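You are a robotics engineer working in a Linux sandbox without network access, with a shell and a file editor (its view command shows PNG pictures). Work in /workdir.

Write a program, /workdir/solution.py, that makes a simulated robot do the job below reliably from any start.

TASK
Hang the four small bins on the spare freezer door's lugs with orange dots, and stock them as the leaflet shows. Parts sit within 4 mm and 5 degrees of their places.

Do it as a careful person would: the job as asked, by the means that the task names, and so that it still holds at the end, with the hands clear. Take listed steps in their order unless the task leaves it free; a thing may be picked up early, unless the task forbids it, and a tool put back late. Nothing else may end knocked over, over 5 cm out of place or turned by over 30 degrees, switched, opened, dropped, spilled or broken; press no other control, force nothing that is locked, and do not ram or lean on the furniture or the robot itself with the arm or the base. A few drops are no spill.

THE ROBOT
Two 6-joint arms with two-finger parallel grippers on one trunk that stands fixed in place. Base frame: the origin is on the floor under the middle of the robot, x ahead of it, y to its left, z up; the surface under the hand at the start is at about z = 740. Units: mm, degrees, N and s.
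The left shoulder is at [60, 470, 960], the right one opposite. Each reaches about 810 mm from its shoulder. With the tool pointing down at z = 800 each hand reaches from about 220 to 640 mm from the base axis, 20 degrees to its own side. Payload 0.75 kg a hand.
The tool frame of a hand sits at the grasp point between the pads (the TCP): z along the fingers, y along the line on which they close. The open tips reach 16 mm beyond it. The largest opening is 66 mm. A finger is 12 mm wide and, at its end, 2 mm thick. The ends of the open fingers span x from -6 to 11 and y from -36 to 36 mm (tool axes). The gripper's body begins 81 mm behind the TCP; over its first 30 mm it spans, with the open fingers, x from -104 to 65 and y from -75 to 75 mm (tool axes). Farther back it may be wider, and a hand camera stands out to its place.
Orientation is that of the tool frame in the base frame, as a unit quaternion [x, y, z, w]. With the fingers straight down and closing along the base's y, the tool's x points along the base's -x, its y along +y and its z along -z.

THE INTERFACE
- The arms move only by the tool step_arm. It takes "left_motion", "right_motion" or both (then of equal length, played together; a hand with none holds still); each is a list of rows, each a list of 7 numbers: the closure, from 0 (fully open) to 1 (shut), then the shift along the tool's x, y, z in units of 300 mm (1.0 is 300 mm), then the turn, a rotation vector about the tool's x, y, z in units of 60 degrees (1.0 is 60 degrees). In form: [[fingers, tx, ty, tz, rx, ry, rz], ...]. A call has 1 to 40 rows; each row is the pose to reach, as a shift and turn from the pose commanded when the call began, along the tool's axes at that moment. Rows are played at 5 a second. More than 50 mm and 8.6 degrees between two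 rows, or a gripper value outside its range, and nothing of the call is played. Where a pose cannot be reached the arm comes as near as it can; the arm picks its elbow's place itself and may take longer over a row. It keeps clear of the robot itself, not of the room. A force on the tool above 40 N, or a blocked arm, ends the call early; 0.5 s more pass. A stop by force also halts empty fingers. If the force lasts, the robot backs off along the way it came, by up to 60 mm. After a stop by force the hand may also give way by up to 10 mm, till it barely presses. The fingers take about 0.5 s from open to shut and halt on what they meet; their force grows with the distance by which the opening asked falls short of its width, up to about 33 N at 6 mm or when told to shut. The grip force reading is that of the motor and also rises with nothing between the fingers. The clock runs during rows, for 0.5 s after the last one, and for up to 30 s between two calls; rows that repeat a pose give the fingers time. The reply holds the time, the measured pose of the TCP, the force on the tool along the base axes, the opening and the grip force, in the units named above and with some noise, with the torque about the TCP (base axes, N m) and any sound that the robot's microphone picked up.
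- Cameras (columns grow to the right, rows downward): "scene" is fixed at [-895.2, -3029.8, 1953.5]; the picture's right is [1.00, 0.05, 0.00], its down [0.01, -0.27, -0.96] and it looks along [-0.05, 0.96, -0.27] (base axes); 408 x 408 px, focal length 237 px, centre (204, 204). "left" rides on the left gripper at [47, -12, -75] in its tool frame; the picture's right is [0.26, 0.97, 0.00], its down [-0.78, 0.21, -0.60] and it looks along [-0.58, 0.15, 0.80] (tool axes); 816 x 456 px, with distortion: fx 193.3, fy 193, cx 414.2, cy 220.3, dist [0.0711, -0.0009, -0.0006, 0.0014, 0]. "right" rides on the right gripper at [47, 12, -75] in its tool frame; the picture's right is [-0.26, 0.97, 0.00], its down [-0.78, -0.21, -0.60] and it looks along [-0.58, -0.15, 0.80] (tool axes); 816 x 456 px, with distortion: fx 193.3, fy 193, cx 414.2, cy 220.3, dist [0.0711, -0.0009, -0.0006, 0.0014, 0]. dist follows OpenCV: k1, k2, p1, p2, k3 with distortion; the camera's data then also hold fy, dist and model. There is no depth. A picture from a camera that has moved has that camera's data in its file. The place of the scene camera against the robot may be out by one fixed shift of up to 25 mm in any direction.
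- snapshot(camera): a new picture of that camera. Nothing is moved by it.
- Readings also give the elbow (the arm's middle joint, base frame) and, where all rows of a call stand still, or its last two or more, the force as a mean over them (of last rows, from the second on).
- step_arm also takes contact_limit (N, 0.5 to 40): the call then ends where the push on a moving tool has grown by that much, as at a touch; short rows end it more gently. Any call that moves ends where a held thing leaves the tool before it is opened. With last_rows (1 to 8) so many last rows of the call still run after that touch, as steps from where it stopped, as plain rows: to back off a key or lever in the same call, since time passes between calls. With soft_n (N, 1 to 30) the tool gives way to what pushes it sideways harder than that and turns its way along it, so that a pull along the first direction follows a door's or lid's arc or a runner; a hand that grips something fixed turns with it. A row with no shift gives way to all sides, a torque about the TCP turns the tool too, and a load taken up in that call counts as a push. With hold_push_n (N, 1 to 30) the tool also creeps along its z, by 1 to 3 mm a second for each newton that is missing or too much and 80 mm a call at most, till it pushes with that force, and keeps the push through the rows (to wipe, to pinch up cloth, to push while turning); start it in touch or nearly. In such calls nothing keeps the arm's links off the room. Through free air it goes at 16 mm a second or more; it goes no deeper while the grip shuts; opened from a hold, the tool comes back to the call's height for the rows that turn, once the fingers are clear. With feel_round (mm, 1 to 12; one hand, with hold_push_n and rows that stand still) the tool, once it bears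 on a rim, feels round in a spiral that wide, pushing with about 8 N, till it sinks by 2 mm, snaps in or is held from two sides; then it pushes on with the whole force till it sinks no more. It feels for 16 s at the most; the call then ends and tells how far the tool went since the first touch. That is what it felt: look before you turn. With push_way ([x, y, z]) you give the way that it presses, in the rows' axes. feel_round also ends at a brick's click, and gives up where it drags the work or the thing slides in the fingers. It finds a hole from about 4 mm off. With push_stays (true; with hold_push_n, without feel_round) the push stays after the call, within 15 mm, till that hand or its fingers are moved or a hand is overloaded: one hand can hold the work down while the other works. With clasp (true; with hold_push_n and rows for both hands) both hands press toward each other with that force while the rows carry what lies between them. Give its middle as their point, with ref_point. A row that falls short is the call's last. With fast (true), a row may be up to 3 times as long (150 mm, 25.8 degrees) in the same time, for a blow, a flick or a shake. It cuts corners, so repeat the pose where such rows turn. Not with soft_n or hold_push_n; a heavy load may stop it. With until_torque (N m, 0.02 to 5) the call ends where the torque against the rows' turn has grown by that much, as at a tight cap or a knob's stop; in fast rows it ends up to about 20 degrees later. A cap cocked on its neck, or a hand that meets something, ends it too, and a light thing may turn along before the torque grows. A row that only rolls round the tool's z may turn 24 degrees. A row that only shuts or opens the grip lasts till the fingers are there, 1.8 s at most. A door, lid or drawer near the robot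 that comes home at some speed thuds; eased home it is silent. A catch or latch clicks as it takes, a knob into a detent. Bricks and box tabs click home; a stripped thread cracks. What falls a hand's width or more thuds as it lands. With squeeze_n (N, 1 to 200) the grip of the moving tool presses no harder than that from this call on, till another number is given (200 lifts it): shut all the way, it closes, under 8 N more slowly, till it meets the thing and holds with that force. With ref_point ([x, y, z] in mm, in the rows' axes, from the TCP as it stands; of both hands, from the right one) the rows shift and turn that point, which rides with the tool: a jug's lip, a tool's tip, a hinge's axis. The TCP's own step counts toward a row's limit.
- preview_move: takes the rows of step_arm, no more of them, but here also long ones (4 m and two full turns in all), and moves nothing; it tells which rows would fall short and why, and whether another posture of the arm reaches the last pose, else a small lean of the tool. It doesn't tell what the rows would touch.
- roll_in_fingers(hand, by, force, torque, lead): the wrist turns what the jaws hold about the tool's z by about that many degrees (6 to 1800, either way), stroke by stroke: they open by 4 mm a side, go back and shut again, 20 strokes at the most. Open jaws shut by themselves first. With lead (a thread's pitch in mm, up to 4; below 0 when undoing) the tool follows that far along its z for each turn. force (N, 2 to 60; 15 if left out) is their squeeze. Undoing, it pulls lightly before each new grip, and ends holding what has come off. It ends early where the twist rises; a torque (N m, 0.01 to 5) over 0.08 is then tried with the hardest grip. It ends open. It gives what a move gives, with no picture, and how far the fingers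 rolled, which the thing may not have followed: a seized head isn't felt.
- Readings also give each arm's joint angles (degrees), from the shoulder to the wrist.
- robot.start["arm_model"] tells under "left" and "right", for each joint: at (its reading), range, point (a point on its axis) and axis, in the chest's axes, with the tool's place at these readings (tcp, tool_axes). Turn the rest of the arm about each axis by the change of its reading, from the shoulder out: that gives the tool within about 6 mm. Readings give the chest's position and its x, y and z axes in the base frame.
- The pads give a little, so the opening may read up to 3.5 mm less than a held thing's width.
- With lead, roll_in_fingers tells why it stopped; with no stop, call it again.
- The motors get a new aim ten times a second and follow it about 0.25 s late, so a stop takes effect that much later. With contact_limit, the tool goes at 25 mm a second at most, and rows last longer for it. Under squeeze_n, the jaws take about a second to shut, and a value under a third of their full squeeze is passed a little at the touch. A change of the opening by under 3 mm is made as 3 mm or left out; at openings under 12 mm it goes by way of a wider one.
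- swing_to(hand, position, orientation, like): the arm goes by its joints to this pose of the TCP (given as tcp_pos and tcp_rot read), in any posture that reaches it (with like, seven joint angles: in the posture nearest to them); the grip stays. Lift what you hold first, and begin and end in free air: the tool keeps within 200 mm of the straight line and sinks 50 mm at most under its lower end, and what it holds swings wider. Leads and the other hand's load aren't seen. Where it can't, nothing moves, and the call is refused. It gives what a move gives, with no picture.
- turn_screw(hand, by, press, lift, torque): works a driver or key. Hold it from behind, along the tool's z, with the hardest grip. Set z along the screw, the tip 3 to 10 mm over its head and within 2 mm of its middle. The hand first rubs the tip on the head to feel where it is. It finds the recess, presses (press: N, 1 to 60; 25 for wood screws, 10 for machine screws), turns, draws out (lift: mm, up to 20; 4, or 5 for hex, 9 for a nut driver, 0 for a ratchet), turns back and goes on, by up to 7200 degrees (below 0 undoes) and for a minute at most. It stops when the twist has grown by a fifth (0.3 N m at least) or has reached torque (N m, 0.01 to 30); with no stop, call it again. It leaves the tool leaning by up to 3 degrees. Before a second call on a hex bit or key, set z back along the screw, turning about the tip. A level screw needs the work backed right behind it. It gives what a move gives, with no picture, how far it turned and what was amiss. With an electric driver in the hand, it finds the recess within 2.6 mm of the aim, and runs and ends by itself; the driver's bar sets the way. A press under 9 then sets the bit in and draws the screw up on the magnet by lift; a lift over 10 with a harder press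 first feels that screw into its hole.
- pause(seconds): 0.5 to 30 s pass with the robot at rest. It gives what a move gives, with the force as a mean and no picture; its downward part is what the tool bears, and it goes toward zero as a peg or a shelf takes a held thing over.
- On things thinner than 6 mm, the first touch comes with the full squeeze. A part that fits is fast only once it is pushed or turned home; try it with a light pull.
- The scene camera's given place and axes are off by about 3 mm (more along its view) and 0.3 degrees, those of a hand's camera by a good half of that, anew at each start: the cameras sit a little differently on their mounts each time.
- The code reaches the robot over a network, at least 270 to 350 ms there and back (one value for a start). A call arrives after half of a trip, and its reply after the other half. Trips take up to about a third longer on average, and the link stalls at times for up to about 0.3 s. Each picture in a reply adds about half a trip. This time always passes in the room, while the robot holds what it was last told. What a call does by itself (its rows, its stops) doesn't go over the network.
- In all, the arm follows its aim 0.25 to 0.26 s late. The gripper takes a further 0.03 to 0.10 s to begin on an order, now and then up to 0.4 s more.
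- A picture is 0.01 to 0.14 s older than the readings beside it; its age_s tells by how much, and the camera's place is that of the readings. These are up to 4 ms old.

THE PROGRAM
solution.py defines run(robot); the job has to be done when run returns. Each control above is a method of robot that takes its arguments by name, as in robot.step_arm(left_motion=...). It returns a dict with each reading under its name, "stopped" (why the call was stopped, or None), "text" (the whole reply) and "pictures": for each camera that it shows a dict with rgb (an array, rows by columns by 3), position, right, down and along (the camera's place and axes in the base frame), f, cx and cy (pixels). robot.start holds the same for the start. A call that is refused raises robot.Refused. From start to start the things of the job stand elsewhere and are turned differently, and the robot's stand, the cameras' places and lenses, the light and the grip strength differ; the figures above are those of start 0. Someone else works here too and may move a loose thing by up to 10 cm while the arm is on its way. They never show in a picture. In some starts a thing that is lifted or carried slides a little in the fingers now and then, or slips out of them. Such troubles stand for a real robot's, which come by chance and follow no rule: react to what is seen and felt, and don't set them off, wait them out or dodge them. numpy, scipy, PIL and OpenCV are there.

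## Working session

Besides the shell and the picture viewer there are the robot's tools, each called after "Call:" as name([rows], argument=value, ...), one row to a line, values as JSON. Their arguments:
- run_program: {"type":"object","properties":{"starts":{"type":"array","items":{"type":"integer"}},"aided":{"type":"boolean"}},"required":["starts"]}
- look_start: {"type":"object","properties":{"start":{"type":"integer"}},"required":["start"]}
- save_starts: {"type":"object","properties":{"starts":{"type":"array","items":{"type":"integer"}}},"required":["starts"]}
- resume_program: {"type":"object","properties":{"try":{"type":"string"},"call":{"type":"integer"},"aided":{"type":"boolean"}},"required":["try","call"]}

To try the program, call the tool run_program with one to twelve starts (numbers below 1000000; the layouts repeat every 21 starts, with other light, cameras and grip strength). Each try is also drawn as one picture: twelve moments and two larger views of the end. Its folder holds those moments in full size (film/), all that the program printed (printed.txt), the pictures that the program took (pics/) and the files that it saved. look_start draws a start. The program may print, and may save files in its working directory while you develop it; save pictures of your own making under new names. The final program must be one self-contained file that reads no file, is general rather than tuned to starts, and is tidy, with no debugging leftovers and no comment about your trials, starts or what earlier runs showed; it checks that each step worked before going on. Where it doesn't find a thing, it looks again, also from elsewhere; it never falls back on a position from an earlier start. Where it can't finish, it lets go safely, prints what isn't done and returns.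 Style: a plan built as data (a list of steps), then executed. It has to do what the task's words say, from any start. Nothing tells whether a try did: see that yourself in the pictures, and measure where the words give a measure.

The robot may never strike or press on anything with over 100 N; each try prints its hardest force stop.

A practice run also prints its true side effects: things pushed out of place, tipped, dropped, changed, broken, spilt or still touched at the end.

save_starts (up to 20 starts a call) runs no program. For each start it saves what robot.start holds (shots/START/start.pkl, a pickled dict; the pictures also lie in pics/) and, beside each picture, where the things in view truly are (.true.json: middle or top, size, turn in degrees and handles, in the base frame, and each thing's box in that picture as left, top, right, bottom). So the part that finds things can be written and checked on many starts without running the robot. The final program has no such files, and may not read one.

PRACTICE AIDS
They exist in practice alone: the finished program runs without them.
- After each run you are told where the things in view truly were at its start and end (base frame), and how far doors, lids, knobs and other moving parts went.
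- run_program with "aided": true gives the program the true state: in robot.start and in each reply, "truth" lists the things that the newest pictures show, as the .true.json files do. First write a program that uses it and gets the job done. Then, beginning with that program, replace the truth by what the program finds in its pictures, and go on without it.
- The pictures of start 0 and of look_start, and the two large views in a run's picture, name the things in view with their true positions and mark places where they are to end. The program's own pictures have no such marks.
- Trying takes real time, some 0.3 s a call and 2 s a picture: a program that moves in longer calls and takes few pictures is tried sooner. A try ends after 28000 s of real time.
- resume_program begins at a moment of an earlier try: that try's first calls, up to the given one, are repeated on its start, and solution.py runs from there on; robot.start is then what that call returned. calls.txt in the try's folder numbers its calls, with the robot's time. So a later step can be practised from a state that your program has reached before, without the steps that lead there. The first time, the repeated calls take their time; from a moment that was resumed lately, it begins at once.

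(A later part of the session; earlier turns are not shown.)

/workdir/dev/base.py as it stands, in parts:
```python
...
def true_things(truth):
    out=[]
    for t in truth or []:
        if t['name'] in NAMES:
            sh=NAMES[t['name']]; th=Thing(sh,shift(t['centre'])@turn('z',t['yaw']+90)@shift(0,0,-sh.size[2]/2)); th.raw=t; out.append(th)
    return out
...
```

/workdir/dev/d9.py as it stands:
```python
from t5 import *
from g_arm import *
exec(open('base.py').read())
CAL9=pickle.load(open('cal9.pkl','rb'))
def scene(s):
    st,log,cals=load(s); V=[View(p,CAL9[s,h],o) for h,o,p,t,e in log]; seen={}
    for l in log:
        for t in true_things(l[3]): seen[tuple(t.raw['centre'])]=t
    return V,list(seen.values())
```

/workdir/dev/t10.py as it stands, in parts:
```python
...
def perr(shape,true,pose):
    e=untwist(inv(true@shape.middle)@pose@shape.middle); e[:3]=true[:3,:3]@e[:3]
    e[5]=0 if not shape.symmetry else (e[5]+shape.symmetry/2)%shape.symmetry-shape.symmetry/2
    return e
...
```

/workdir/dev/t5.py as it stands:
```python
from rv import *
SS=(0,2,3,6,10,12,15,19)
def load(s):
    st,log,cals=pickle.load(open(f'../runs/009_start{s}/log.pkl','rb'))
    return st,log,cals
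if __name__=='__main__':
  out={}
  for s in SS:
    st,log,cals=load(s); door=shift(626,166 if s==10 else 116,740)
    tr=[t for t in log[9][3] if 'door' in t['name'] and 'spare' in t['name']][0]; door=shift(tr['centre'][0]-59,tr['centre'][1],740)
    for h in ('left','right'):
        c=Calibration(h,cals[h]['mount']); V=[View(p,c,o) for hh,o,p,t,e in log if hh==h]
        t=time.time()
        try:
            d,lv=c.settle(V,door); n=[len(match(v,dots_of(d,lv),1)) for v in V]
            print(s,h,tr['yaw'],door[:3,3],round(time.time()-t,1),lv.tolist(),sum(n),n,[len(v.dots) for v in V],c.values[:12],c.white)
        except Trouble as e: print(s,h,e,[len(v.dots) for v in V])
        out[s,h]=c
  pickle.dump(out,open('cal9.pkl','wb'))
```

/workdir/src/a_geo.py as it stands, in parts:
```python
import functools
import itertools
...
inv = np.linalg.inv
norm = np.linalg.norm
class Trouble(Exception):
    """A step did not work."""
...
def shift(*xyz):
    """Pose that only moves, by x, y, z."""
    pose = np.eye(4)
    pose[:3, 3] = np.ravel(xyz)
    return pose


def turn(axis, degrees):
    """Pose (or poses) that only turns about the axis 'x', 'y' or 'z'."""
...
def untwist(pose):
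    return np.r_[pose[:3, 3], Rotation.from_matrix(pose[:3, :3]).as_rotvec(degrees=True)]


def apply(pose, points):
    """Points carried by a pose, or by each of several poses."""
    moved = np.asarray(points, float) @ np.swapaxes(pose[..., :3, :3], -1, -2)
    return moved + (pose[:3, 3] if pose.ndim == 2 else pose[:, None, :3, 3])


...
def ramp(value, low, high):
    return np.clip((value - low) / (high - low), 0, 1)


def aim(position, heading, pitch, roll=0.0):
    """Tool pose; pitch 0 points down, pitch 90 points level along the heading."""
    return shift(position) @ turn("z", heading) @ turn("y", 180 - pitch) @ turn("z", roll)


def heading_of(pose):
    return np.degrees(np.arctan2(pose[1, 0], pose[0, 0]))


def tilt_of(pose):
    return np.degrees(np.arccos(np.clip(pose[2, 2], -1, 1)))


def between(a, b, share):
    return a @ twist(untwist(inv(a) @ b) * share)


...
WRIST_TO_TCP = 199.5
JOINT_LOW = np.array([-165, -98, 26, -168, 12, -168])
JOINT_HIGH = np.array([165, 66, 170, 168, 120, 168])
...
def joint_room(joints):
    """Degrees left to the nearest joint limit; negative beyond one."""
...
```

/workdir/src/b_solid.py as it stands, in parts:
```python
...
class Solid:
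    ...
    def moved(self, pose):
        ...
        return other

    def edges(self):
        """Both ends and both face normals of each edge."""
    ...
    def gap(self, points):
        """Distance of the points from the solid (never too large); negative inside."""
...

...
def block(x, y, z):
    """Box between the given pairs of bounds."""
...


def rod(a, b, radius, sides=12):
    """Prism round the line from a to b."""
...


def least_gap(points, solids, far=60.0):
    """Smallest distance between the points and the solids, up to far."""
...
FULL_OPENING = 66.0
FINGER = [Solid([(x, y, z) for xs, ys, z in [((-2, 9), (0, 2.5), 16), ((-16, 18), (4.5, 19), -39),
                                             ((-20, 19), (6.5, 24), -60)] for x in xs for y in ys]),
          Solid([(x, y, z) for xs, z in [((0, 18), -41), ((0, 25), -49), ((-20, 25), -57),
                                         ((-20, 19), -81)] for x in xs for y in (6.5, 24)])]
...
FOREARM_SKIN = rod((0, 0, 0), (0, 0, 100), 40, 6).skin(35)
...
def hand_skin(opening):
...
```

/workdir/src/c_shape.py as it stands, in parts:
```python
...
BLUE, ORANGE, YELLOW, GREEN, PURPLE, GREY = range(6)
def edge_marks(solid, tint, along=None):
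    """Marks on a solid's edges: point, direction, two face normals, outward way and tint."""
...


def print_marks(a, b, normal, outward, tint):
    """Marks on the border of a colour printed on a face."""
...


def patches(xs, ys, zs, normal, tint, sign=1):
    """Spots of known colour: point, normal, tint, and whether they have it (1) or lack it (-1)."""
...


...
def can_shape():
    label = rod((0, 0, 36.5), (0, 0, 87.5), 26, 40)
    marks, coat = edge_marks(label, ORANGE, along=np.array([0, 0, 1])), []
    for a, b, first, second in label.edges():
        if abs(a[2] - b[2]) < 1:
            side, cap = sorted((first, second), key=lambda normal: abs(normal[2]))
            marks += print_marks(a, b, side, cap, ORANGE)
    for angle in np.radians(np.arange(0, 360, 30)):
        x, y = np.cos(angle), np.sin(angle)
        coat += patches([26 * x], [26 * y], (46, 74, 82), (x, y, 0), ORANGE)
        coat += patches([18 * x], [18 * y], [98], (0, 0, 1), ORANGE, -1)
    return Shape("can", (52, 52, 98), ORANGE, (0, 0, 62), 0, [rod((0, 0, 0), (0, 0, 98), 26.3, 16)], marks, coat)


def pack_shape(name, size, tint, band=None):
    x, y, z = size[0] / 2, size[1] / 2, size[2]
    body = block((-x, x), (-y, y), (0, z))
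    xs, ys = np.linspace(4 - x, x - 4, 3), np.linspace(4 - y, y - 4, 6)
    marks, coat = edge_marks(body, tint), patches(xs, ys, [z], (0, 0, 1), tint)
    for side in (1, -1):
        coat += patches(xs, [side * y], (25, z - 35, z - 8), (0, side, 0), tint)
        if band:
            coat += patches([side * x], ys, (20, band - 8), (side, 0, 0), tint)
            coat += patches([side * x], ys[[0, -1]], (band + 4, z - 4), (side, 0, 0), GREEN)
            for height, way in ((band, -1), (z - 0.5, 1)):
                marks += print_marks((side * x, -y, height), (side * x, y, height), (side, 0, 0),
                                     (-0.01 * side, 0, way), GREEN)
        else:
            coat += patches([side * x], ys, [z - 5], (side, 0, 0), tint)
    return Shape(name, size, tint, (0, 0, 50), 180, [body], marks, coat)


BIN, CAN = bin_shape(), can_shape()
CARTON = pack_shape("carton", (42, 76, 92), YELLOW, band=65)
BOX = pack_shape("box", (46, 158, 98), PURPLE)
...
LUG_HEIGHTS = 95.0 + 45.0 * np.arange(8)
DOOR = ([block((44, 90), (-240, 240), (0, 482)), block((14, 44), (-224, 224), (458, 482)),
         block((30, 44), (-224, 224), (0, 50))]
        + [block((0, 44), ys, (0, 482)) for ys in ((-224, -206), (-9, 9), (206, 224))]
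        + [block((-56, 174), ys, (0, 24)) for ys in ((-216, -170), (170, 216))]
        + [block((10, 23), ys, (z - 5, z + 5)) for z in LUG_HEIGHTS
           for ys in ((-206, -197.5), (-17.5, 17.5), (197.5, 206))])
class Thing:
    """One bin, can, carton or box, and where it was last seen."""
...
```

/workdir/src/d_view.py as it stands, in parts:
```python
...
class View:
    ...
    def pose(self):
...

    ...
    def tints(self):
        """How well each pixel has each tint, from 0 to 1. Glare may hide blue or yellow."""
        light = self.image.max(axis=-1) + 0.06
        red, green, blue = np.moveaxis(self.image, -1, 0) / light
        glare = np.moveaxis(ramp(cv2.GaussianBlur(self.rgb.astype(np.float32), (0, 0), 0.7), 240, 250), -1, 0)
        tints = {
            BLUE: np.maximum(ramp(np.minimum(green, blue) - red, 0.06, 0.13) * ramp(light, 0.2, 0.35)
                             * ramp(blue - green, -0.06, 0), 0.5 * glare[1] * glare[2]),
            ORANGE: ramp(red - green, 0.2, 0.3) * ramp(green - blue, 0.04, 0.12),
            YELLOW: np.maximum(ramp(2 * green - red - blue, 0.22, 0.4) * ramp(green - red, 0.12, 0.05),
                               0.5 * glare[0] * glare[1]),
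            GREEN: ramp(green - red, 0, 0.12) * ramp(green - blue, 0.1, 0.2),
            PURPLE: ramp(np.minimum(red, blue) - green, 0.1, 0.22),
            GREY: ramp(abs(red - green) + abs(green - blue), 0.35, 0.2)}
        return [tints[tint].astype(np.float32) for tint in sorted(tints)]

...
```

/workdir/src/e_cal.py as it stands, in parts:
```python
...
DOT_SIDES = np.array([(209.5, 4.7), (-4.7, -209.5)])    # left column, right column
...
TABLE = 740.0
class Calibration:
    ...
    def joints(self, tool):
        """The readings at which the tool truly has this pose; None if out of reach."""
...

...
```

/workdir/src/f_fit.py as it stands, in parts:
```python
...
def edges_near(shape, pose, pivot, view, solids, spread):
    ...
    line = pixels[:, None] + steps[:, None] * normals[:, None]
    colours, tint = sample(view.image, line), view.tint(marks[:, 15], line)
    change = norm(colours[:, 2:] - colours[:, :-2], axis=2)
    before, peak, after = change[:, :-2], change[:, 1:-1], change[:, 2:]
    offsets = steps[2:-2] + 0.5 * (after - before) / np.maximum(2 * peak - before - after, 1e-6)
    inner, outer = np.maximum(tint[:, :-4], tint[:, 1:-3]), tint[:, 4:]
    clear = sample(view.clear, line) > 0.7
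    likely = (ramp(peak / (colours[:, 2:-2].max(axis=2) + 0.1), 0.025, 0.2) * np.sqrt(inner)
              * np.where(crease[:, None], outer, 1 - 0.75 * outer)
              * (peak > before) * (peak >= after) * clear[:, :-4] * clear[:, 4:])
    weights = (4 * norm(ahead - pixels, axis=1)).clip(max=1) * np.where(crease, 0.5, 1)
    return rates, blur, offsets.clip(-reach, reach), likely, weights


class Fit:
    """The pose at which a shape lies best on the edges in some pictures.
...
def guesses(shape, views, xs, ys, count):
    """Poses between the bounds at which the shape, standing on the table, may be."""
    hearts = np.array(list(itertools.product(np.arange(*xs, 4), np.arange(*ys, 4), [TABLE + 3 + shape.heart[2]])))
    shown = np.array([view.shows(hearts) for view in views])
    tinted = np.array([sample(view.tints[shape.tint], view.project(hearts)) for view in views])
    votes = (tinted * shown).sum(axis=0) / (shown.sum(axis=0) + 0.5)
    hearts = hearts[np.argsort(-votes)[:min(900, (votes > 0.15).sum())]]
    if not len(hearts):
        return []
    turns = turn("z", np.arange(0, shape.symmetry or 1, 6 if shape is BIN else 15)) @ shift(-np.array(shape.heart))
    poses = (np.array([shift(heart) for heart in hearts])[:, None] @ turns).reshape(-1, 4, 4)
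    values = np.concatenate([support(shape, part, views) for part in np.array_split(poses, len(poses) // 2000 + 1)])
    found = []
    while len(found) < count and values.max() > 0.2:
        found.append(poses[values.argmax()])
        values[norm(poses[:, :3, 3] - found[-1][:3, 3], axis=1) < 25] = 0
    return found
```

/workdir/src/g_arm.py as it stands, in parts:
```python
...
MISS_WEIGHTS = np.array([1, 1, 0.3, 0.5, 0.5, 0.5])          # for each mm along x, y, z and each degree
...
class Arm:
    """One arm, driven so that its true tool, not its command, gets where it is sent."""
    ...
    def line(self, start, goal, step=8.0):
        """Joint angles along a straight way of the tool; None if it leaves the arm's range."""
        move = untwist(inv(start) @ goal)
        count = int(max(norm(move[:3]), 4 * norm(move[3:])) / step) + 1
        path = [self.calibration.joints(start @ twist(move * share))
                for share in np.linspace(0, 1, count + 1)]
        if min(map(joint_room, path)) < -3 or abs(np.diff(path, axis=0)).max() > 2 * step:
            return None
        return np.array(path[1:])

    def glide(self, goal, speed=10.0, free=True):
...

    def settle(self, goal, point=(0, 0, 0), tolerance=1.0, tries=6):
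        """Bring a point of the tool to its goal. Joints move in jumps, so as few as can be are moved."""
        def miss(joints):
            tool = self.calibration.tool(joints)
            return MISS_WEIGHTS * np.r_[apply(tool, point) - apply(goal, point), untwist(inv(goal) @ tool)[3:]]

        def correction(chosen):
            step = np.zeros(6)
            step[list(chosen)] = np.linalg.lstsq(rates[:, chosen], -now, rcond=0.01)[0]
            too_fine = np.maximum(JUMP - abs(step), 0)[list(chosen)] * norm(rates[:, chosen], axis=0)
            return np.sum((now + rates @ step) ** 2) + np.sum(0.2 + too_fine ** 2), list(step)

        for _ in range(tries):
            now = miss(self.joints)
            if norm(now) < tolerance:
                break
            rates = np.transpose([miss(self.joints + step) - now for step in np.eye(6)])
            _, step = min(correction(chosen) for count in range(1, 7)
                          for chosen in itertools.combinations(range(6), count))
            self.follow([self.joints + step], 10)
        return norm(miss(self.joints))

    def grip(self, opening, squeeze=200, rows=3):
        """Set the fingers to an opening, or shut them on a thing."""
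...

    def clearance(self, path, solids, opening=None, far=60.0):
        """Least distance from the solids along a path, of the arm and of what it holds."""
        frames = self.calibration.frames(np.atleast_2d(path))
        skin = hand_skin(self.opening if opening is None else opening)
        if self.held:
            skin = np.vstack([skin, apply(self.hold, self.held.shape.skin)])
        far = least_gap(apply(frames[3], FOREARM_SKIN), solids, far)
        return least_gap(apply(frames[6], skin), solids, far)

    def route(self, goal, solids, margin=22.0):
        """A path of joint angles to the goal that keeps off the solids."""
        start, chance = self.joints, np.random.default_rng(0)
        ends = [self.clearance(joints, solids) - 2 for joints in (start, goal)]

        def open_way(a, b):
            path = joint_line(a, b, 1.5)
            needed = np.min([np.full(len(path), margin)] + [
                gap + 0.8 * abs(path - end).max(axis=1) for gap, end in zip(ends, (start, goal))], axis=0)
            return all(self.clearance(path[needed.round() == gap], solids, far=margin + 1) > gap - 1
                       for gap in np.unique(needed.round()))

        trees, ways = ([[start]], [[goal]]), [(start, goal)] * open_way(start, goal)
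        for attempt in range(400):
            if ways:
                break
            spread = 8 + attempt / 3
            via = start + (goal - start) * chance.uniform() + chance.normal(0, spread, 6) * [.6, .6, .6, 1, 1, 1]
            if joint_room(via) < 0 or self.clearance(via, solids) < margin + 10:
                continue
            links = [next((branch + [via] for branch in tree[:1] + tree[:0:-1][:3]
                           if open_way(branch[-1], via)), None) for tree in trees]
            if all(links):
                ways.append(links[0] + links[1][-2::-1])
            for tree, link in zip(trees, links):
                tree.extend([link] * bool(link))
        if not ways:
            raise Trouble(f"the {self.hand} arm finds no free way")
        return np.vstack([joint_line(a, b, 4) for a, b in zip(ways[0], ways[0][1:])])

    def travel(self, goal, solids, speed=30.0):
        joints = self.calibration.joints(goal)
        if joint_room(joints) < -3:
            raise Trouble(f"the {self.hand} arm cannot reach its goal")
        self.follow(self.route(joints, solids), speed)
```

View /workdir/pics/m.png

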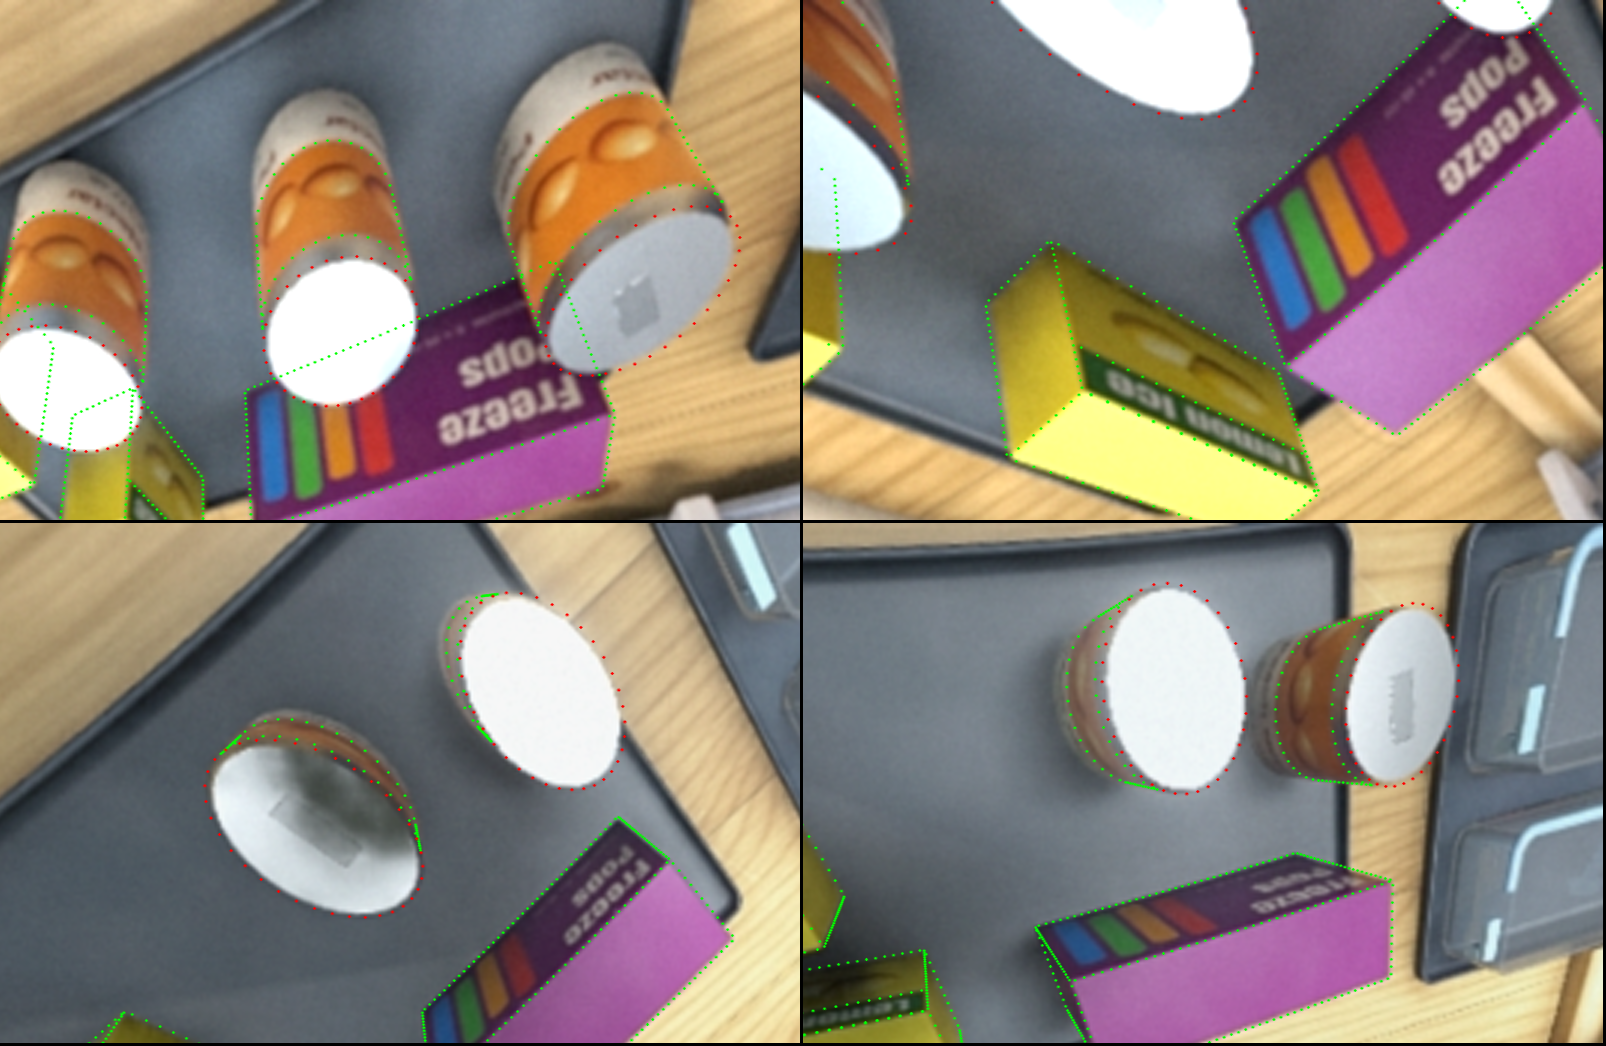

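```bash
cd /workdir; python3 - <<'E'
p='src/c_shape.py'; t=open(p).read()
t=t.replace('''    label = rod((0, 0, 36.5), (0, 0, 87.5), 26, 40)
    marks, coat = edge_marks(label, ORANGE, along=np.array([0, 0, 1])), []
    for a, b, first, second in label.edges():
        if abs(a[2] - b[2]) < 1:
            side, cap = sorted((first, second), key=lambda normal: abs(normal[2]))
            marks += print_marks(a, b, side, cap, ORANGE)
''','''    label = rod((0, 0, 37), (0, 0, 87.3), 26, 40)
    marks, coat = edge_marks(label, ORANGE, along=np.array([0, 0, 1])), []
    for a, b, first, second in label.edges():
        if abs(a[2] - b[2]) < 1:
            side, cap = sorted((first, second), key=lambda normal: abs(normal[2]))
            marks += print_marks(a, b, side, cap, ORANGE)
            if cap[2] > 0:
                marks += print_marks(*(np.array([a, b]) * [0.965, 0.965, 0] + [0, 0, 97.8]), cap, side, GREY)
''')
t=t.replace('''    marks, coat = edge_marks(body, tint), patches(xs, ys, [z], (0, 0, 1), tint)
''','''    marks = edge_marks(block((0.35 - x, x - 0.35), (0.35 - y, y - 0.35), (1, z - 0.8)), tint)
    coat = patches(xs, ys, [z], (0, 0, 1), tint)
''').replace("((band, -1), (z - 0.5, 1))","((band, -1), (z - 0.9, 1))").replace("band=65)","band=64.3)")
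open(p,'w').write(t)
p='src/f_fit.py'; t=open(p).read()
t=t.replace("np.where(crease[:, None], outer, 1 - 0.75 * outer)","np.where(crease[:, None], outer, 1 - np.where(marks[:, 15:] == GREY, 0, 0.75) * outer)")
open(p,'w').write(t)
E
cd dev; python3 t10.py | tr -s ' \n' ' ' | sed 's/\(can\|carton\|box\) mean/\n\1 mean/g'; echo; cat > t12.py <<'E'
from t10 import *
for s in SS:
    V,T=scene(s); D=[x.moved(shift(626,166 if s==10 else 116,740)) for x in DOOR[:6]]
    for sh,n in ((BOX,1),(BIN,4),(CARTON,2),(CAN,3)):
        t0=time.time(); vs=V[:10] if sh is BIN else V[10:]
        G=guesses(sh,vs,(330,720),(-400,640),n+5); t1=time.time(); out=[]
        for g in G:
            f=Fit(sh,g,vs,[8,8,3,.01,.01,8],D)
            e=min((perr(sh,t.pose,f.pose) for t in T if t.shape is sh),key=lambda e:norm(e[:3]))
            out.append(f"{'*' if norm(e)<2 else '?' if norm(e[:3])<15 else ''}{f.colour*100:.0f}/{f.edges*100:.0f}")
        print(s,sh.name,f'{t1-t0:.1f} {time.time()-t1:.1f}',*out)
E
python3 t12.py
```

```text
bin mean [ 0.3 0. 0.4 -0. 8.3 8.7 923.1 0.3] sd [ 0.4 0.2 0.4 0.2 0.2 1.1 163.8 0.2] min [ -0.4 -0.3 -0.7 -0.5 7.6 5.2 668.4 0.2] max [ 1.3 0.3 0.9 0.2 8.8 9.7 1205.7 0.8] 
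can mean [ 0.1 0.1 -0.2 0. 8.5 8.7 374.9 0.3] sd [ 0.5 0.3 0.3 0. 0.3 0.5 70. 0.3] min [ -0.6 -0.6 -0.9 0. 7.8 7.8 236.6 0.1] max [ 1.5 0.6 0.3 0. 9.1 9.5 610.2 0.8] 
carton mean [ 0. 0.2 0.2 0.1 8.7 8.8 797.7 0.2] sd [ 0.3 0.2 0.3 0.3 0.6 1.2 135.7 0. ] min [ -0.5 -0.2 -0.8 -0.4 7.2 5.7 586.8 0.1] max [ 0.5 0.5 0.7 0.5 9.4 9.8 1027.7 0.2] 
box mean [ -0.2 -0.1 0.1 -0. 8.9 9.5 1207.9 0.2] sd [ 0.2 0.3 0.2 0.2 0.1 0.1 52.1 0. ] min [ -0.7 -0.5 -0.3 -0.2 8.6 9.3 1151.9 0.2] max [ 0.1 0.3 0.4 0.3 9.1 9.6 1326.5 0.2] 
0 box 1.3 1.0 *95/88 83/50 *95/87 69/39 65/39 59/8
0 bin 3.4 1.4 *96/79 *94/84 *94/77 *90/84 70/67 70/58 70/58 61/49 55/49
0 carton 1.3 1.1 *97/88 *91/79 64/18 63/15 *97/88 ?85/39 67/17
0 can 0.1 0.9 *85/85 37/19 24/8 36/23 37/20 *94/88 33/17 20/12
2 box 1.2 1.1 *95/87 84/49 *95/87 70/38 51/33 56/8
2 bin 2.9 1.4 *94/84 *95/88 *92/84 *89/82 67/66 67/59 60/56 59/56 56/49
2 carton 1.3 1.0 *97/92 *97/84 65/28 *97/93 74/38 *97/92 70/13
2 can 0.1 0.9 *88/84 *83/79 *83/86 *86/84 42/14 25/9 20/29 38/19
3 box 1.2 1.0 *96/86 84/52 *96/86 70/40 65/41 61/9
3 bin 3.4 1.4 *97/87 *95/85 *93/85 *91/84 70/66 69/59 61/58 62/55 58/53
3 carton 1.1 1.0 *92/91 *87/79 ?80/43 ?80/36 66/34 65/16 *87/79
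3 can 0.1 0.9 *88/89 *85/87 *88/89 *89/85 23/9 26/22 23/22 *89/85
6 box 1.3 1.1 *96/89 *96/89 ?82/54 69/41 64/40 62/9
6 bin 3.3 1.4 *96/88 *94/84 *91/84 *90/83 68/65 68/59 63/55 60/57 50/55
6 carton 1.1 1.0 *97/94 *92/85 *97/94 *97/94 72/39 69/39 57/30
6 can 0.1 0.9 *94/87 *84/89 ?70/33 23/10 *86/87 ?62/21 28/16 32/21
10 box 1.2 1.0 *93/86 *92/65 79/53 67/41 67/44 67/8
10 bin 3.1 1.5 *94/81 *96/84 *92/83 *88/79 67/57 69/65 65/60 63/55 53/49
10 carton 1.0 1.0 *91/93 *96/71 77/23 76/21 73/35 71/28 *91/93
10 can 0.1 0.9 *83/85 *94/89 *82/88 ?47/16 *94/89 50/22 27/12
12 box 1.2 1.1 *96/87 ?84/53 *96/87 68/38 62/35 *96/85
12 bin 3.3 1.4 *80/83 *74/84 61/60 *53/85 56/57 *52/83 46/55 53/52 40/50
12 carton 1.0 1.1 *65/80 46/35 *57/79 53/37 42/14 47/25 *65/80
12 can 0.1 0.9 *81/79 *78/83 35/19 29/24 30/26 *85/82 *77/49 23/18
15 box 1.3 1.0 *96/87 ?83/55 *96/87 67/41 65/41 ?74/16
15 bin 3.4 1.5 *93/82 *85/83 *81/83 *69/85 67/60 60/61 60/57 52/68 49/47
15 carton 1.1 1.1 *98/88 *92/77 74/17 70/31 68/34 *98/88 69/21
15 can 0.1 1.0 *84/79 *82/82 *80/84 40/15 42/18 23/14 20/9 18/18
19 box 1.3 1.0 *94/84 *94/84 ?79/54 67/40 64/39 53/7
19 bin 3.1 1.3 *93/82 *92/83 *86/84 *77/85 70/60 67/62 60/61 59/68 57/55
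19 carton 1.0 0.9 *81/86 *81/86 *69/73 57/26 *81/86 58/18 53/13
19 can 0.1 0.8 53/29 46/18 47/20 48/24 47/24 38/26 45/20 24/6
```

```bash
cd /workdir; python3 - <<'E'
p='src/d_view.py'; t=open(p).read()
t=t.replace("ramp(green - blue, 0.04, 0.12)","ramp(green - blue, 0.1, 0.2)"); open(p,'w').write(t)
p='src/f_fit.py'; t=open(p).read()
old=t[t.index("    hearts = hearts[np.argsort"):t.index("    poses = (np.array([shift(heart)")]
new='''    turns = turn("z", np.arange(0, shape.symmetry or 1, 6 if shape is BIN else 15)) @ shift(-np.array(shape.heart))
    hearts = hearts[np.argsort(-votes)[:min(40000 // len(turns), (votes > 0.15).sum())]]
    if not len(hearts):
        return []
'''
t=t.replace(old,new); open(p,'w').write(t)
E
cd dev; sed -i 's/vs=V\[:10\] if sh is BIN else V\[10:\]/vs=V[:10] if sh is BIN else V/; s/((BOX,1),(BIN,4),(CARTON,2),(CAN,3))/((CARTON,2),(CAN,3))/' t12.py; python3 t12.py
```

```text
0 carton 5.2 1.8 *95/85 *88/76 *95/85 63/17 ?84/38 62/19 66/19
0 can 0.1 1.9 *95/87 *91/86 *87/82 38/14 *95/88 ?40/14 *86/82 15/12
2 carton 5.4 1.8 *95/84 *92/92 71/40 68/19 *92/92 67/16 *92/92
2 can 0.2 1.9 *93/86 *90/82 *89/84 55/26 46/20 48/20 *93/86 *93/86
3 carton 4.5 1.8 *88/86 *78/72 63/33 65/37 ?71/38 ?66/20 *78/72
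3 can 0.1 1.9 *93/87 *94/87 *91/84 ?87/27 *93/87 37/10 *91/85 *92/51
6 carton 5.5 1.7 *90/84 *87/94 *87/94 67/38 *87/94 55/21 63/34
6 can 0.2 1.8 *90/88 *88/87 *91/86 *90/87 ?52/36 37/14 *87/88 *90/87
10 carton 3.7 1.8 *89/92 *93/69 80/25 69/20 75/19 66/30 *89/92
10 can 0.1 1.8 *83/83 *86/84 *82/84 *86/83 47/17 *82/84 ?36/14
12 carton 7.8 1.9 *67/78 45/34 *64/81 54/34 *67/78 45/12 *64/81
12 can 0.2 1.8 *86/87 *91/84 *83/84 48/25 ?54/25 ?34/28 *86/86 42/25
15 carton 5.4 1.9 *98/89 *91/75 69/31 *98/72 *98/89 64/24 74/15
15 can 0.1 1.8 *84/82 *86/82 *77/82 44/15 40/22 ?38/23 41/20 *86/82
19 carton 10.1 1.7 *82/81 *82/81 *66/72 *82/77 56/15 54/25 52/32
19 can 0.1 1.9 *89/82 *86/79 *76/80 ?63/15 33/11 ?26/14 *76/80 18/8
```

```bash
cd /workdir; python3 - <<'E'
p='src/a_geo.py'; t=open(p).read()
t=t.replace("[-165, -98, 26, -168, 12, -168]","[-165, -98, 22, -168, 12, -168]").replace("import functools","import collections\nimport functools"); open(p,'w').write(t)
p='src/g_arm.py'; t=open(p).read()
t=t.replace("if min(map(joint_room, path)) < -3 or abs(np.diff(path, axis=0)).max() > 2 * step:","if min(map(joint_room, path[1:])) < -5 or path[0] is None or abs(np.diff(path, axis=0)).max() > 3 * step:")
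old=t[t.index("    def clearance("):t.index("    def route(")]
new='''    def clearance(self, path, solids, skin, far=60.0):
        """Least distance of the forearm, and of points that ride with the tool, from the solids."""
        frames = self.calibration.frames(np.atleast_2d(path))
        far = least_gap(apply(frames[3], FOREARM_SKIN), solids, far)
        return least_gap(apply(frames[6], skin), solids, far)

    def ease(self, tools, solids, opening):
        """How much room, in mm or degrees, the arm has at these tool poses; negative if none."""
        path = []
        for tool in tools:
            path.append(self.calibration.joints(tool))
            if joint_room(path[-1]) < 0:
                return -99.0
        return self.clearance(np.array(path), solids, hand_skin(opening), min(15, 4 + min(map(joint_room, path))))

'''
t=t.replace(old,new)
t=t.replace('''        start, chance = self.joints, np.random.default_rng(0)
        ends = [self.clearance(joints, solids) - 2''','''        start, chance, skin = self.joints, np.random.default_rng(0), hand_skin(self.opening)
        if self.held:
            skin = np.vstack([skin, apply(self.hold, self.held.shape.skin)])
        ends = [self.clearance(joints, solids, skin) - 2''')
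t=t.replace("solids, far=margin + 1)","solids, skin, margin + 1)").replace("self.clearance(via, solids) <","self.clearance(via, solids, skin) <")
t=t.replace("if joint_room(joints) < -3:","if joint_room(joints) < -5:")
open(p,'w').write(t)
E
cat > src/h_grasp.py <<'E'
from g_arm import *

# ------------------------------------------------------------------ grasps

# The tool's pose on a thing, the width between the pads, the openings to come and to go with,
# and how much room (mm) another grasp may have more before it is preferred.
Grasp = collections.namedtuple("Grasp", "pose width coming going cost")
# The poses through which a thing goes to its place, and the cost of that way.
Way = collections.namedtuple("Way", "poses cost")

BACK_OFF = shift(0, 0, -50)
BIN_DEPTH = 1.5       # of a hung bin's origin in the door
HOOK_HEIGHT = 44.0    # of the lugs' middle over a hung bin's underside
RIM = (-36.6, 57.0)   # the inner side and the top of the front rim, from the middle of a bin's floor


def bin_grasps():
    """By a side wall: as deep as the door's ribs allow, the inner finger just over the front rim."""
    for side, pitch, roll in itertools.product((1, -1), range(35, 70, 5), (0, 180)):
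        tool = aim((0, side * 86.5, 80), 0, pitch, roll)
        tool = shift(-5.5 - apply(tool, FINGER[0].corners)[:, 0].max(), 0, 0) @ tool
        while FINGER[0].gap(apply(inv(tool), BIN.heart) * [1, 0, 1] + [0, 6, 0]) > 4.5:
            tool = shift(0, 0, -0.25) @ tool
        yield Grasp(tool, 5, 24, 16, 0.15 * (pitch - 35) + 2 * (roll == 0))


def can_grasps():
    for pitch, roll in itertools.product(range(0, 75, 5), (0, 180)):
        yield Grasp(aim((0, 0, 79), 0, pitch, roll), 52, FULL_OPENING, 60, 0.02 * pitch + 1.5 * (roll > 0))


def pack_grasps(shape, cocks, bite, offsets=(0,)):
    """Across the thin side, the far pad biting so deep.

    A cocked hand leans back from the pack, which the arms need to reach the door. The shallower
    the bite, the more of that lean the grip keeps.
    """
    depth, _, height = shape.size
    for cock, lean, offset, roll in itertools.product(cocks, range(-60, 61, 5), offsets, (90, -90)):
        turned = turn("y", 180 - cock) @ turn("x", lean) @ turn("z", roll)
        lowest = min(apply(turned, [(-2, 0, 16), (9, 0, 16)]), key=lambda corner: corner[2])
        below = depth * np.tan(np.radians(cock)) + bite
        across = turn("y", -cock)[:3, 0]
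        width = across @ [depth, 0, below]
        tool = shift([-depth / 2, offset, height - below] + across * width / 2 - lowest) @ turned
        yield Grasp(tool, width, min(width + 20, FULL_OPENING), depth + 16, 0.02 * abs(lean) + 0.12 * abs(offset))


CARRYING = {BIN: list(bin_grasps()), CAN: list(can_grasps()),
            CARTON: list(pack_grasps(CARTON, [9], 11, (-10, 0, 10))), BOX: list(pack_grasps(BOX, [9], 11))}
PASSING = {**CARRYING, CARTON: list(pack_grasps(CARTON, [0], 28)), BOX: list(pack_grasps(BOX, [0], 28))}
NUDGING = {**CARRYING, **{shape: list(pack_grasps(shape, range(20, 35, 2), 5)) for shape in (CARTON, BOX)}}


def twins(shape, pose):
    """The poses at which a shape looks as it does at this one."""
    return pose @ turn("z", np.arange(0, 360, shape.symmetry or 10))


def ways_in(shape, place):
    """Ways into a place on the door. A pack goes in tilted and stands up when it is let go."""
    if shape is BIN:
        return [Way([place @ shift(x, 0, z) for x, z in ((-48, 21.5), (-24, 21.5), (0, 21.5), (0, 0))], 0)]
    if shape is CAN:
        return [Way([pose @ shift(0, 0, z) for z in (66, 33, 0)], 0) for pose in twins(CAN, place)]
    ways, half = [], shape.size[0] / 2
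    for tilt in range(0, 24):
        edge = max(-half, RIM[0] + RIM[1] * np.tan(np.radians(tilt)))
        first, last = (place @ shift(x, 0, z) @ turn("y", -angle) @ shift(half, 0, 0)
                       for x, z, angle in ((RIM[0] + 12, RIM[1] + 9, tilt + 6), (edge, 0, tilt)))
        ways.append(Way([first, between(first, last, 0.5), last], 0.15 * tilt + 0.7 * (edge + half)))
    return ways


def ways_down(shape, pose):
    return [Way([twin @ shift(0, 0, 30), twin], 0) for twin in twins(shape, pose)]
E
cat > src/i_job.py <<'E'
from h_grasp import *

# --------------------------------------------------------------------- job

# Tool poses (x, y, z, heading, pitch, roll) that show the door's dots from many sides, and the table.
DOOR_LOOKS = {
    "left": [(380, 310, 970, 10, 25, 5), (390, 260, 1090, -55, 45, -85), (430, 240, 1110, -55, 30, -80),
             (450, 290, 990, -70, 30, -70), (440, 30, 1010, 5, 20, 50), (350, 30, 1040, -20, 20, 5),
             (300, 110, 1010, 0, 40, -15), (370, 120, 1090, 5, 70, 85), (500, 110, 960, 10, 60, 20)],
    "right": [(380, -120, 1030, 20, 30, 15), (320, -70, 980, -10, 25, -5), (400, 0, 1090, 25, 40, 35),
              (360, 100, 1080, 45, 40, 15), (460, -20, 1010, 45, 40, -25), (430, 10, 1090, 50, 30, 70),
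              (400, -60, 1080, 55, 20, 60), (440, -120, 1030, 85, 25, 80), (420, -200, 1000, 60, 55, 90)]}
TABLE_LOOKS = {
    "left": [(440, 340, 1020, 0, 0, 0), (470, 120, 1000, -20, 25, 0)],
    "right": [(480, -60, 1010, 20, 30, 0), (560, -260, 1000, 0, 35, 0), (420, -330, 980, 0, 35, 0)]}
PARKED = {"left": aim((300, 470, 1130), 0, 0), "right": aim((300, -470, 1130), 0, 0)}
FURNITURE = [block((330, 1000), (-900, 900), (690, TABLE + 14)), block((-200, 200), (-600, 600), (600, 850))]
UNSEEN = [block((590, 800), (-200, 450), (700, 1240)), block((300, 900), (-900, 1000), (700, TABLE + 135))]

STANDING = (6, 6, 2, 0.01, 0.01, 6)    # how far a standing thing may be from where it is thought
IN_HAND = (3, 1, 3, 5, 5, 5)           # and a held one, in the tool's axes

Move = collections.namedtuple("Move", "value arm thing pose grasp")


class Job:
    """What is known of the table and the door, and the skills that change them."""

    def __init__(self, robot):
        self.arms = [Arm(robot, hand) for hand in ("left", "right")]
        self.door, self.levels, self.things = None, None, []
        self.span, self.vacated = (np.inf, -np.inf), []

    # ---- the room

    def screens(self, but=None):
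        """The solids that may hide a thing."""
        return ([solid.moved(self.door) for solid in DOOR[:6]]
                + [solid for thing in self.things if thing is not but and thing.shape is not BIN
                   for solid in thing.solids])

    def obstacles(self, arm, but=None):
        """The solids to keep off. Beyond the span of the job's things, clutter is assumed."""
        solids = FURNITURE + [solid for other in self.arms if other is not arm for solid in other.solids()]
        if not self.things:
            return solids + UNSEEN
        for margin, height in (12, 80), (45, 135):
            solids += [block((330, 1000), ys, (TABLE, TABLE + height))
                       for ys in ((-900, self.span[0] - margin), (self.span[1] + margin, 1000))]
        return (solids + [solid.moved(self.door) for solid in DOOR]
                + [solid for thing in self.things if thing not in (but, arm.held) for solid in thing.solids])

    def park(self, arm):
        if norm(arm.tool[:3, 3] - PARKED[arm.hand][:3, 3]) > 40:
            arm.travel(PARKED[arm.hand], self.obstacles(arm))

    def take_turn(self, arm):
        for other in self.arms:
            if other is not arm:
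                self.park(other)

    def tour(self, arm, looks):
        self.take_turn(arm)
        arm.grip(0)
        views = []
        for look in looks:
            arm.travel(aim(look[:3], *look[3:]), self.obstacles(arm))
            views.append(arm.look())
        return views

    def survey(self, wanted):
        """Find the door, calibrate both arms on it, and find the things."""
        views = []
        for arm in self.arms:
            seen = self.tour(arm, DOOR_LOOKS[arm.hand] + TABLE_LOOKS[arm.hand])
            self.door, self.levels = arm.calibration.settle(seen, self.door)
            views += seen
        self.find(wanted, views)

    def find(self, wanted, views):
        for shape, count in wanted.items():
            fits = [Fit(shape, guess, views, (8, 8, 3, 0.01, 0.01, 8), self.screens())
                    for guess in guesses(shape, views, (320, 720), (-400, 640), count + 5)]
            for fit in sorted(fits, key=lambda fit: -fit.edges * fit.colour):
                others = [solid for thing in self.things for solid in thing.solids]
                if count and fit.edges > 0.6 and least_gap(apply(fit.pose, shape.skin), others) > -2:
                    self.things.append(Thing(shape, fit.pose))
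                    count -= 1
        ys = np.concatenate([apply(thing.pose, thing.shape.skin)[:, 1] for thing in self.things])
        self.span = min(self.span[0], ys.min()), max(self.span[1], ys.max())

    def measure(self, arm, thing, spread, pivot=None):
        """Look at a thing from where the arm is, and note its pose."""
        view = arm.look()
        if thing is arm.held:
            thing.pose, pivot = view.tool @ arm.hold, view.tool
        fit = Fit(thing.shape, thing.pose, [view], spread, self.screens(thing), pivot)
        if fit.edges < 0.45:
            raise Trouble(f"the {thing.shape.name} is not where it should be")
        thing.pose = fit.pose
        if thing is arm.held:
            arm.hold = inv(view.tool) @ fit.pose
        return fit

    # ---- choosing

    def best_way(self, arm, solids, hold, opening, ways):
        """The value of the roomiest way for a thing held so, and that way."""
        best = (-50.0, None)
        for way in ways:
            tools = [pose @ inv(hold) for pose in way.poses[::-1]]
            if 15 - way.cost > best[0]:
                room = arm.ease(tools + [tools[0] @ BACK_OFF], solids, opening)
                if room > 1.5 and room - way.cost > best[0]:
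                    best = (room - way.cost, way)
        return best

    def endings(self, thing, grasps, ways):
        """The arms and grasps with which a thing can go one of the ways, best first."""
        found = []
        for arm in self.arms:
            solids = self.obstacles(arm, thing)
            for grasp in grasps[thing.shape]:
                value, way = self.best_way(arm, solids, inv(grasp.pose), grasp.going, ways)
                if way:
                    found.append((value - grasp.cost, arm, grasp, way))
        return sorted(found, key=lambda ending: -ending[0])

    def best_move(self, thing, pose, endings):
        """The best way to take a thing from a pose so that one of the endings follows, or None."""
        best, solids = None, {arm: self.obstacles(arm, thing) for arm in self.arms}
        for value, arm, grasp, way in endings:
            if best and value <= best.value:
                break
            end = arm.calibration.joints(way.poses[0] @ inv(grasp.pose))
            for twin in twins(thing.shape, pose):
                tool = twin @ grasp.pose
                room = arm.ease([tool, tool @ BACK_OFF, shift(0, 0, 25) @ tool], solids[arm], grasp.coming)
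                if room > 2.5:
                    worth = (value - 0.8 * max(10 - room, 0)
                             - 0.01 * abs(arm.calibration.joints(tool) - end).sum())
                    if not best or worth > best.value:
                        best = Move(worth, arm, thing, twin, grasp)
        return best

    def staging_poses(self, thing):
        """Poses on the flat ground that other things have left, between two of them or at one."""
        spots = [(a + b) / 2 for a, b in itertools.combinations_with_replacement(self.vacated, 2)
                 if norm(a - b) < 120 and abs(a[2] - b[2]) < 2 and (thing.shape is CAN or a is not b)]
        others = [solid for other in self.things if other is not thing for solid in other.solids]
        poses = [shift(spot) @ turn("z", heading) for spot in spots
                 for heading in ((0, -20, 20, -40, -60) if thing.shape.symmetry else (0,))]
        return [pose for pose in poses if least_gap(apply(pose, thing.shape.skin), others) > 12]

    def choose(self, things, ways):
        """A move of one of the things toward its place, and the ways for that move."""
        endings = {thing: self.endings(thing, CARRYING, ways) for thing in things}
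        moves = [self.best_move(thing, thing.pose, endings[thing]) for thing in things]
        if any(moves):
            return max(filter(None, moves), key=lambda move: move.value), ways
        for thing in things:
            onward = [self.best_move(thing, pose, endings[thing]) for pose in self.staging_poses(thing)]
            for later in sorted(filter(None, onward), key=lambda move: -move.value):
                down = ways_down(thing.shape, later.pose)
                move = self.best_move(thing, thing.pose, self.endings(thing, PASSING, down))
                if move:
                    return move, down
        raise Trouble(f"no arm can bring a {things[0].shape.name} to its place")

    # ---- handling

    def pick(self, move, lift):
        arm, thing, grasp = move.arm, move.thing, move.grasp
        self.take_turn(arm)
        thing.pose = move.pose
        arm.grip(grasp.coming)
        arm.travel(thing.pose @ grasp.pose @ BACK_OFF, self.obstacles(arm))
        self.measure(arm, thing, (6, 6, 0.7, 0.01, 0.01, 6 if thing.shape.symmetry else 0.01))
        goal = thing.pose @ grasp.pose
        arm.settle(goal @ BACK_OFF, tolerance=2)
        arm.glide(goal)
        arm.settle(goal, heights=1)
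        arm.grip(0, rows=5)
        if not grasp.width - 12 < arm.opening < grasp.width + 4:
            raise Trouble(f"the fingers missed the {thing.shape.name}")
        arm.held, arm.hold = thing, inv(arm.tool) @ thing.pose
        if thing.place is None:
            self.vacated.append(thing.pose[:3, 3])
        arm.glide(shift(lift) @ arm.tool, 6)
        self.measure(arm, thing, IN_HAND)

    def carry(self, arm, grasp, ways):
        """Bring the held thing to the start of a way, and return that way."""
        for _ in range(3):
            _, way = self.best_way(arm, self.obstacles(arm), arm.hold, grasp.going, ways)
            if not way:
                raise Trouble(f"the {arm.held.shape.name} sits badly in the fingers")
            before = arm.hold
            arm.travel(way.poses[0] @ inv(arm.hold), self.obstacles(arm), 22)
            self.measure(arm, arm.held, IN_HAND)
            if norm(untwist(inv(before) @ arm.hold)) < 3:
                return way
        raise Trouble(f"the {arm.held.shape.name} keeps sliding in the fingers")

    def steer(self, arm, pose, tolerance=1.0, speed=8):
        """Bring the held thing to a pose."""
        goal = pose @ inv(arm.hold)
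        arm.glide(goal, speed)
        arm.settle(goal, arm.hold[:3, 3], tolerance)

    def set_down(self, arm, pose):
        self.steer(arm, shift(0, 0, 4) @ pose)
        height = (arm.tool @ arm.hold)[2, 3] - pose[2, 3]
        arm.glide(shift(0, 0, -height - 1.5) @ arm.tool, 4, free=False)

    def hang(self, arm, way):
        outside, _, inside, hung = way.poses
        self.steer(arm, between(outside, inside, 0.25), 0.8)
        arm.glide(inside @ inv(arm.hold), 5, free=False)
        self.measure(arm, arm.held, IN_HAND)
        arm.glide(shift(0, 0, -2) @ hung @ inv(arm.hold), 5, free=False)

    def let_go(self, arm, grasp, pose):
        thing = arm.held
        arm.grip(grasp.going, rows=5)
        arm.held, thing.pose = None, pose
        arm.glide(arm.tool @ BACK_OFF, 8)
        self.measure(arm, thing, STANDING)

    def place_of(self, step):
        column = DOT_SIDES[step.column].mean()
        height = LUG_HEIGHTS[self.levels[step.column][step.level]] - HOOK_HEIGHT
        if step.shape is BIN:
            return self.door @ shift(BIN_DEPTH, column, height)
        return self.door @ shift(BIN_DEPTH + 1, column + step.across, height + 3)

    def perform(self, step):
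        place = self.place_of(step)
        ways = ways_in(step.shape, place)
        for _ in range(4):
            loose = [thing for thing in self.things if thing.shape is step.shape and thing.place is None]
            move, chosen = self.choose(loose, ways)
            self.pick(move, (0, 0, 25))
            way = self.carry(move.arm, move.grasp, chosen)
            if step.shape is BIN and chosen is ways:
                self.hang(move.arm, way)
            else:
                move.arm.settle(way.poses[0] @ inv(move.arm.hold), move.arm.hold[:3, 3], 1.5)
                self.set_down(move.arm, way.poses[-1])
            self.let_go(move.arm, move.grasp, place if chosen is ways else way.poses[-1])
            if chosen is ways:
                move.thing.place = step
                return move


LEFT, RIGHT = LOWER, UPPER = 0, 1
Step = collections.namedtuple("Step", "words shape column level across")
PLAN = [
    Step("hang the lower left bin", BIN, LEFT, LOWER, 0),
    Step("hang the lower right bin", BIN, RIGHT, LOWER, 0),
    Step("stand the right can in the lower left bin", CAN, LEFT, LOWER, -56),
    Step("stand the middle can in the lower left bin", CAN, LEFT, LOWER, 0),
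    Step("stand the left can in the lower left bin", CAN, LEFT, LOWER, 56),
    Step("stand the right carton in the lower right bin", CARTON, RIGHT, LOWER, -42),
    Step("stand the left carton in the lower right bin", CARTON, RIGHT, LOWER, 42),
    Step("hang the upper left bin", BIN, LEFT, UPPER, 0),
    Step("hang the upper right bin", BIN, RIGHT, UPPER, 0),
    Step("stand the box in the upper left bin", BOX, LEFT, UPPER, 0),
]
E
python3 - <<'E'
p='/workdir/src/g_arm.py'; t=open(p).read()
t=t.replace("tolerance=1.0, tries=6):","tolerance=1.0, heights=0.3, tries=6):")
t=t.replace("return MISS_WEIGHTS * np.r_[apply","return weights * np.r_[apply")
t=t.replace('''moved."""
        def miss(joints):''','''moved."""
        weights = np.array([1, 1, heights, 0.5, 0.5, 0.5])    # for each mm along x, y, z and each degree

        def miss(joints):''')
import re
t=re.sub(r"MISS_WEIGHTS = .*\n","",t)
open(p,'w').write(t)
E
cd dev; cat > p1.py <<'E'
# offline check of the planner on true layouts
from d9 import *
from i_job import *
def tiny(m):
    g=m.grasp.pose; return f'{m.arm.hand[0]} v{m.value:.1f} from{m.pose[:2,3].round()} hd{heading_of(m.pose):.0f} tcp{g[:3,3].round()} z{g[:3,2].round(2)} x{g[:3,0].round(1)}'
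class Rb: pass
def layout(s):
    r=Rb(); r.start=pickle.load(open(f'../shots/{s}/start.pkl','rb')); job=Job(r)
    job.door=shift(626,166 if s==10 else 116,740); job.levels=[[0,4],[1,5]]
    seen={}
    import json,glob
    for f in glob.glob(f'../shots/{s}/pics/*.true.json'):
        d=json.load(open(f)); d=d if isinstance(d,list) else d.get('things',d)
        for t in true_things(d): seen[tuple(t.raw['centre'])]=t
    job.things=list(seen.values()); ys=np.concatenate([apply(t.pose,t.shape.skin)[:,1] for t in job.things]); job.span=ys.min(),ys.max()
    for a in job.arms: a.joints=a.calibration.joints(PARKED[a.hand])
    return job
if __name__=='__main__':
  for s in map(int,sys.argv[1:]):
    job=layout(s); print('start',s,len(job.things))
    for step in PLAN:
        place=job.place_of(step); ways=ways_in(step.shape,place)
        while True:
            t=time.time(); loose=[x for x in job.things if x.shape is step.shape and x.place is None]
            if not loose: break
            try: m,ch=job.choose(loose,ways)
            except Trouble as e: print(e); break
            v,w=job.best_way(m.arm,job.obstacles(m.arm,m.thing),inv(m.grasp.pose),m.grasp.going,ch)
            print(step.shape.name,'' if ch is ways else 'RELAY',tiny(m),f'| room{v+w.cost:.1f} tilt{tilt_of(w.poses[-1]):.0f} hd{heading_of(w.poses[-1]):.0f}',m.arm.calibration.joints(w.poses[-1]@m.grasp.pose).round().astype(int),f'{time.time()-t:.1f}s')
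            job.vacated.append(m.thing.pose[:3,3]); m.thing.pose=place if ch is ways else w.poses[-1]
            if ch is ways: m.thing.place=step; break
E
ls ../shots/2/pics; python3 p1.py 2
```

```text
000_left.json
000_left.png
000_left.true.json
000_right.json
000_right.png
000_right.true.json
000_scene.json
000_scene.png
000_scene.true.json
start 2 10Traceback (most recent call last):
  File "/workdir/dev/p1.py", line 26, in <module>
    try: m,ch=job.choose(loose,ways)
              ~~~~~~~~~~^^^^^^^^^^^^
  File "/workdir/dev/../src/i_job.py", line 158, in choose
    moves = [self.best_move(thing, thing.pose, endings[thing]) for thing in things]
             ~~~~~~~~~~~~~~^^^^^^^^^^^^^^^^^^^^^^^^^^^^^^^^^^^
  File "/workdir/dev/../src/i_job.py", line 141, in best_move
    - 0.01 * abs(arm.calibration.joints(tool) - end).sum())
                 ~~~~~~~~~~~~~~~~~~~~~~~~~~~~~^~~~~
TypeError: unsupported operand type(s) for -: 'float' and 'NoneType'
```

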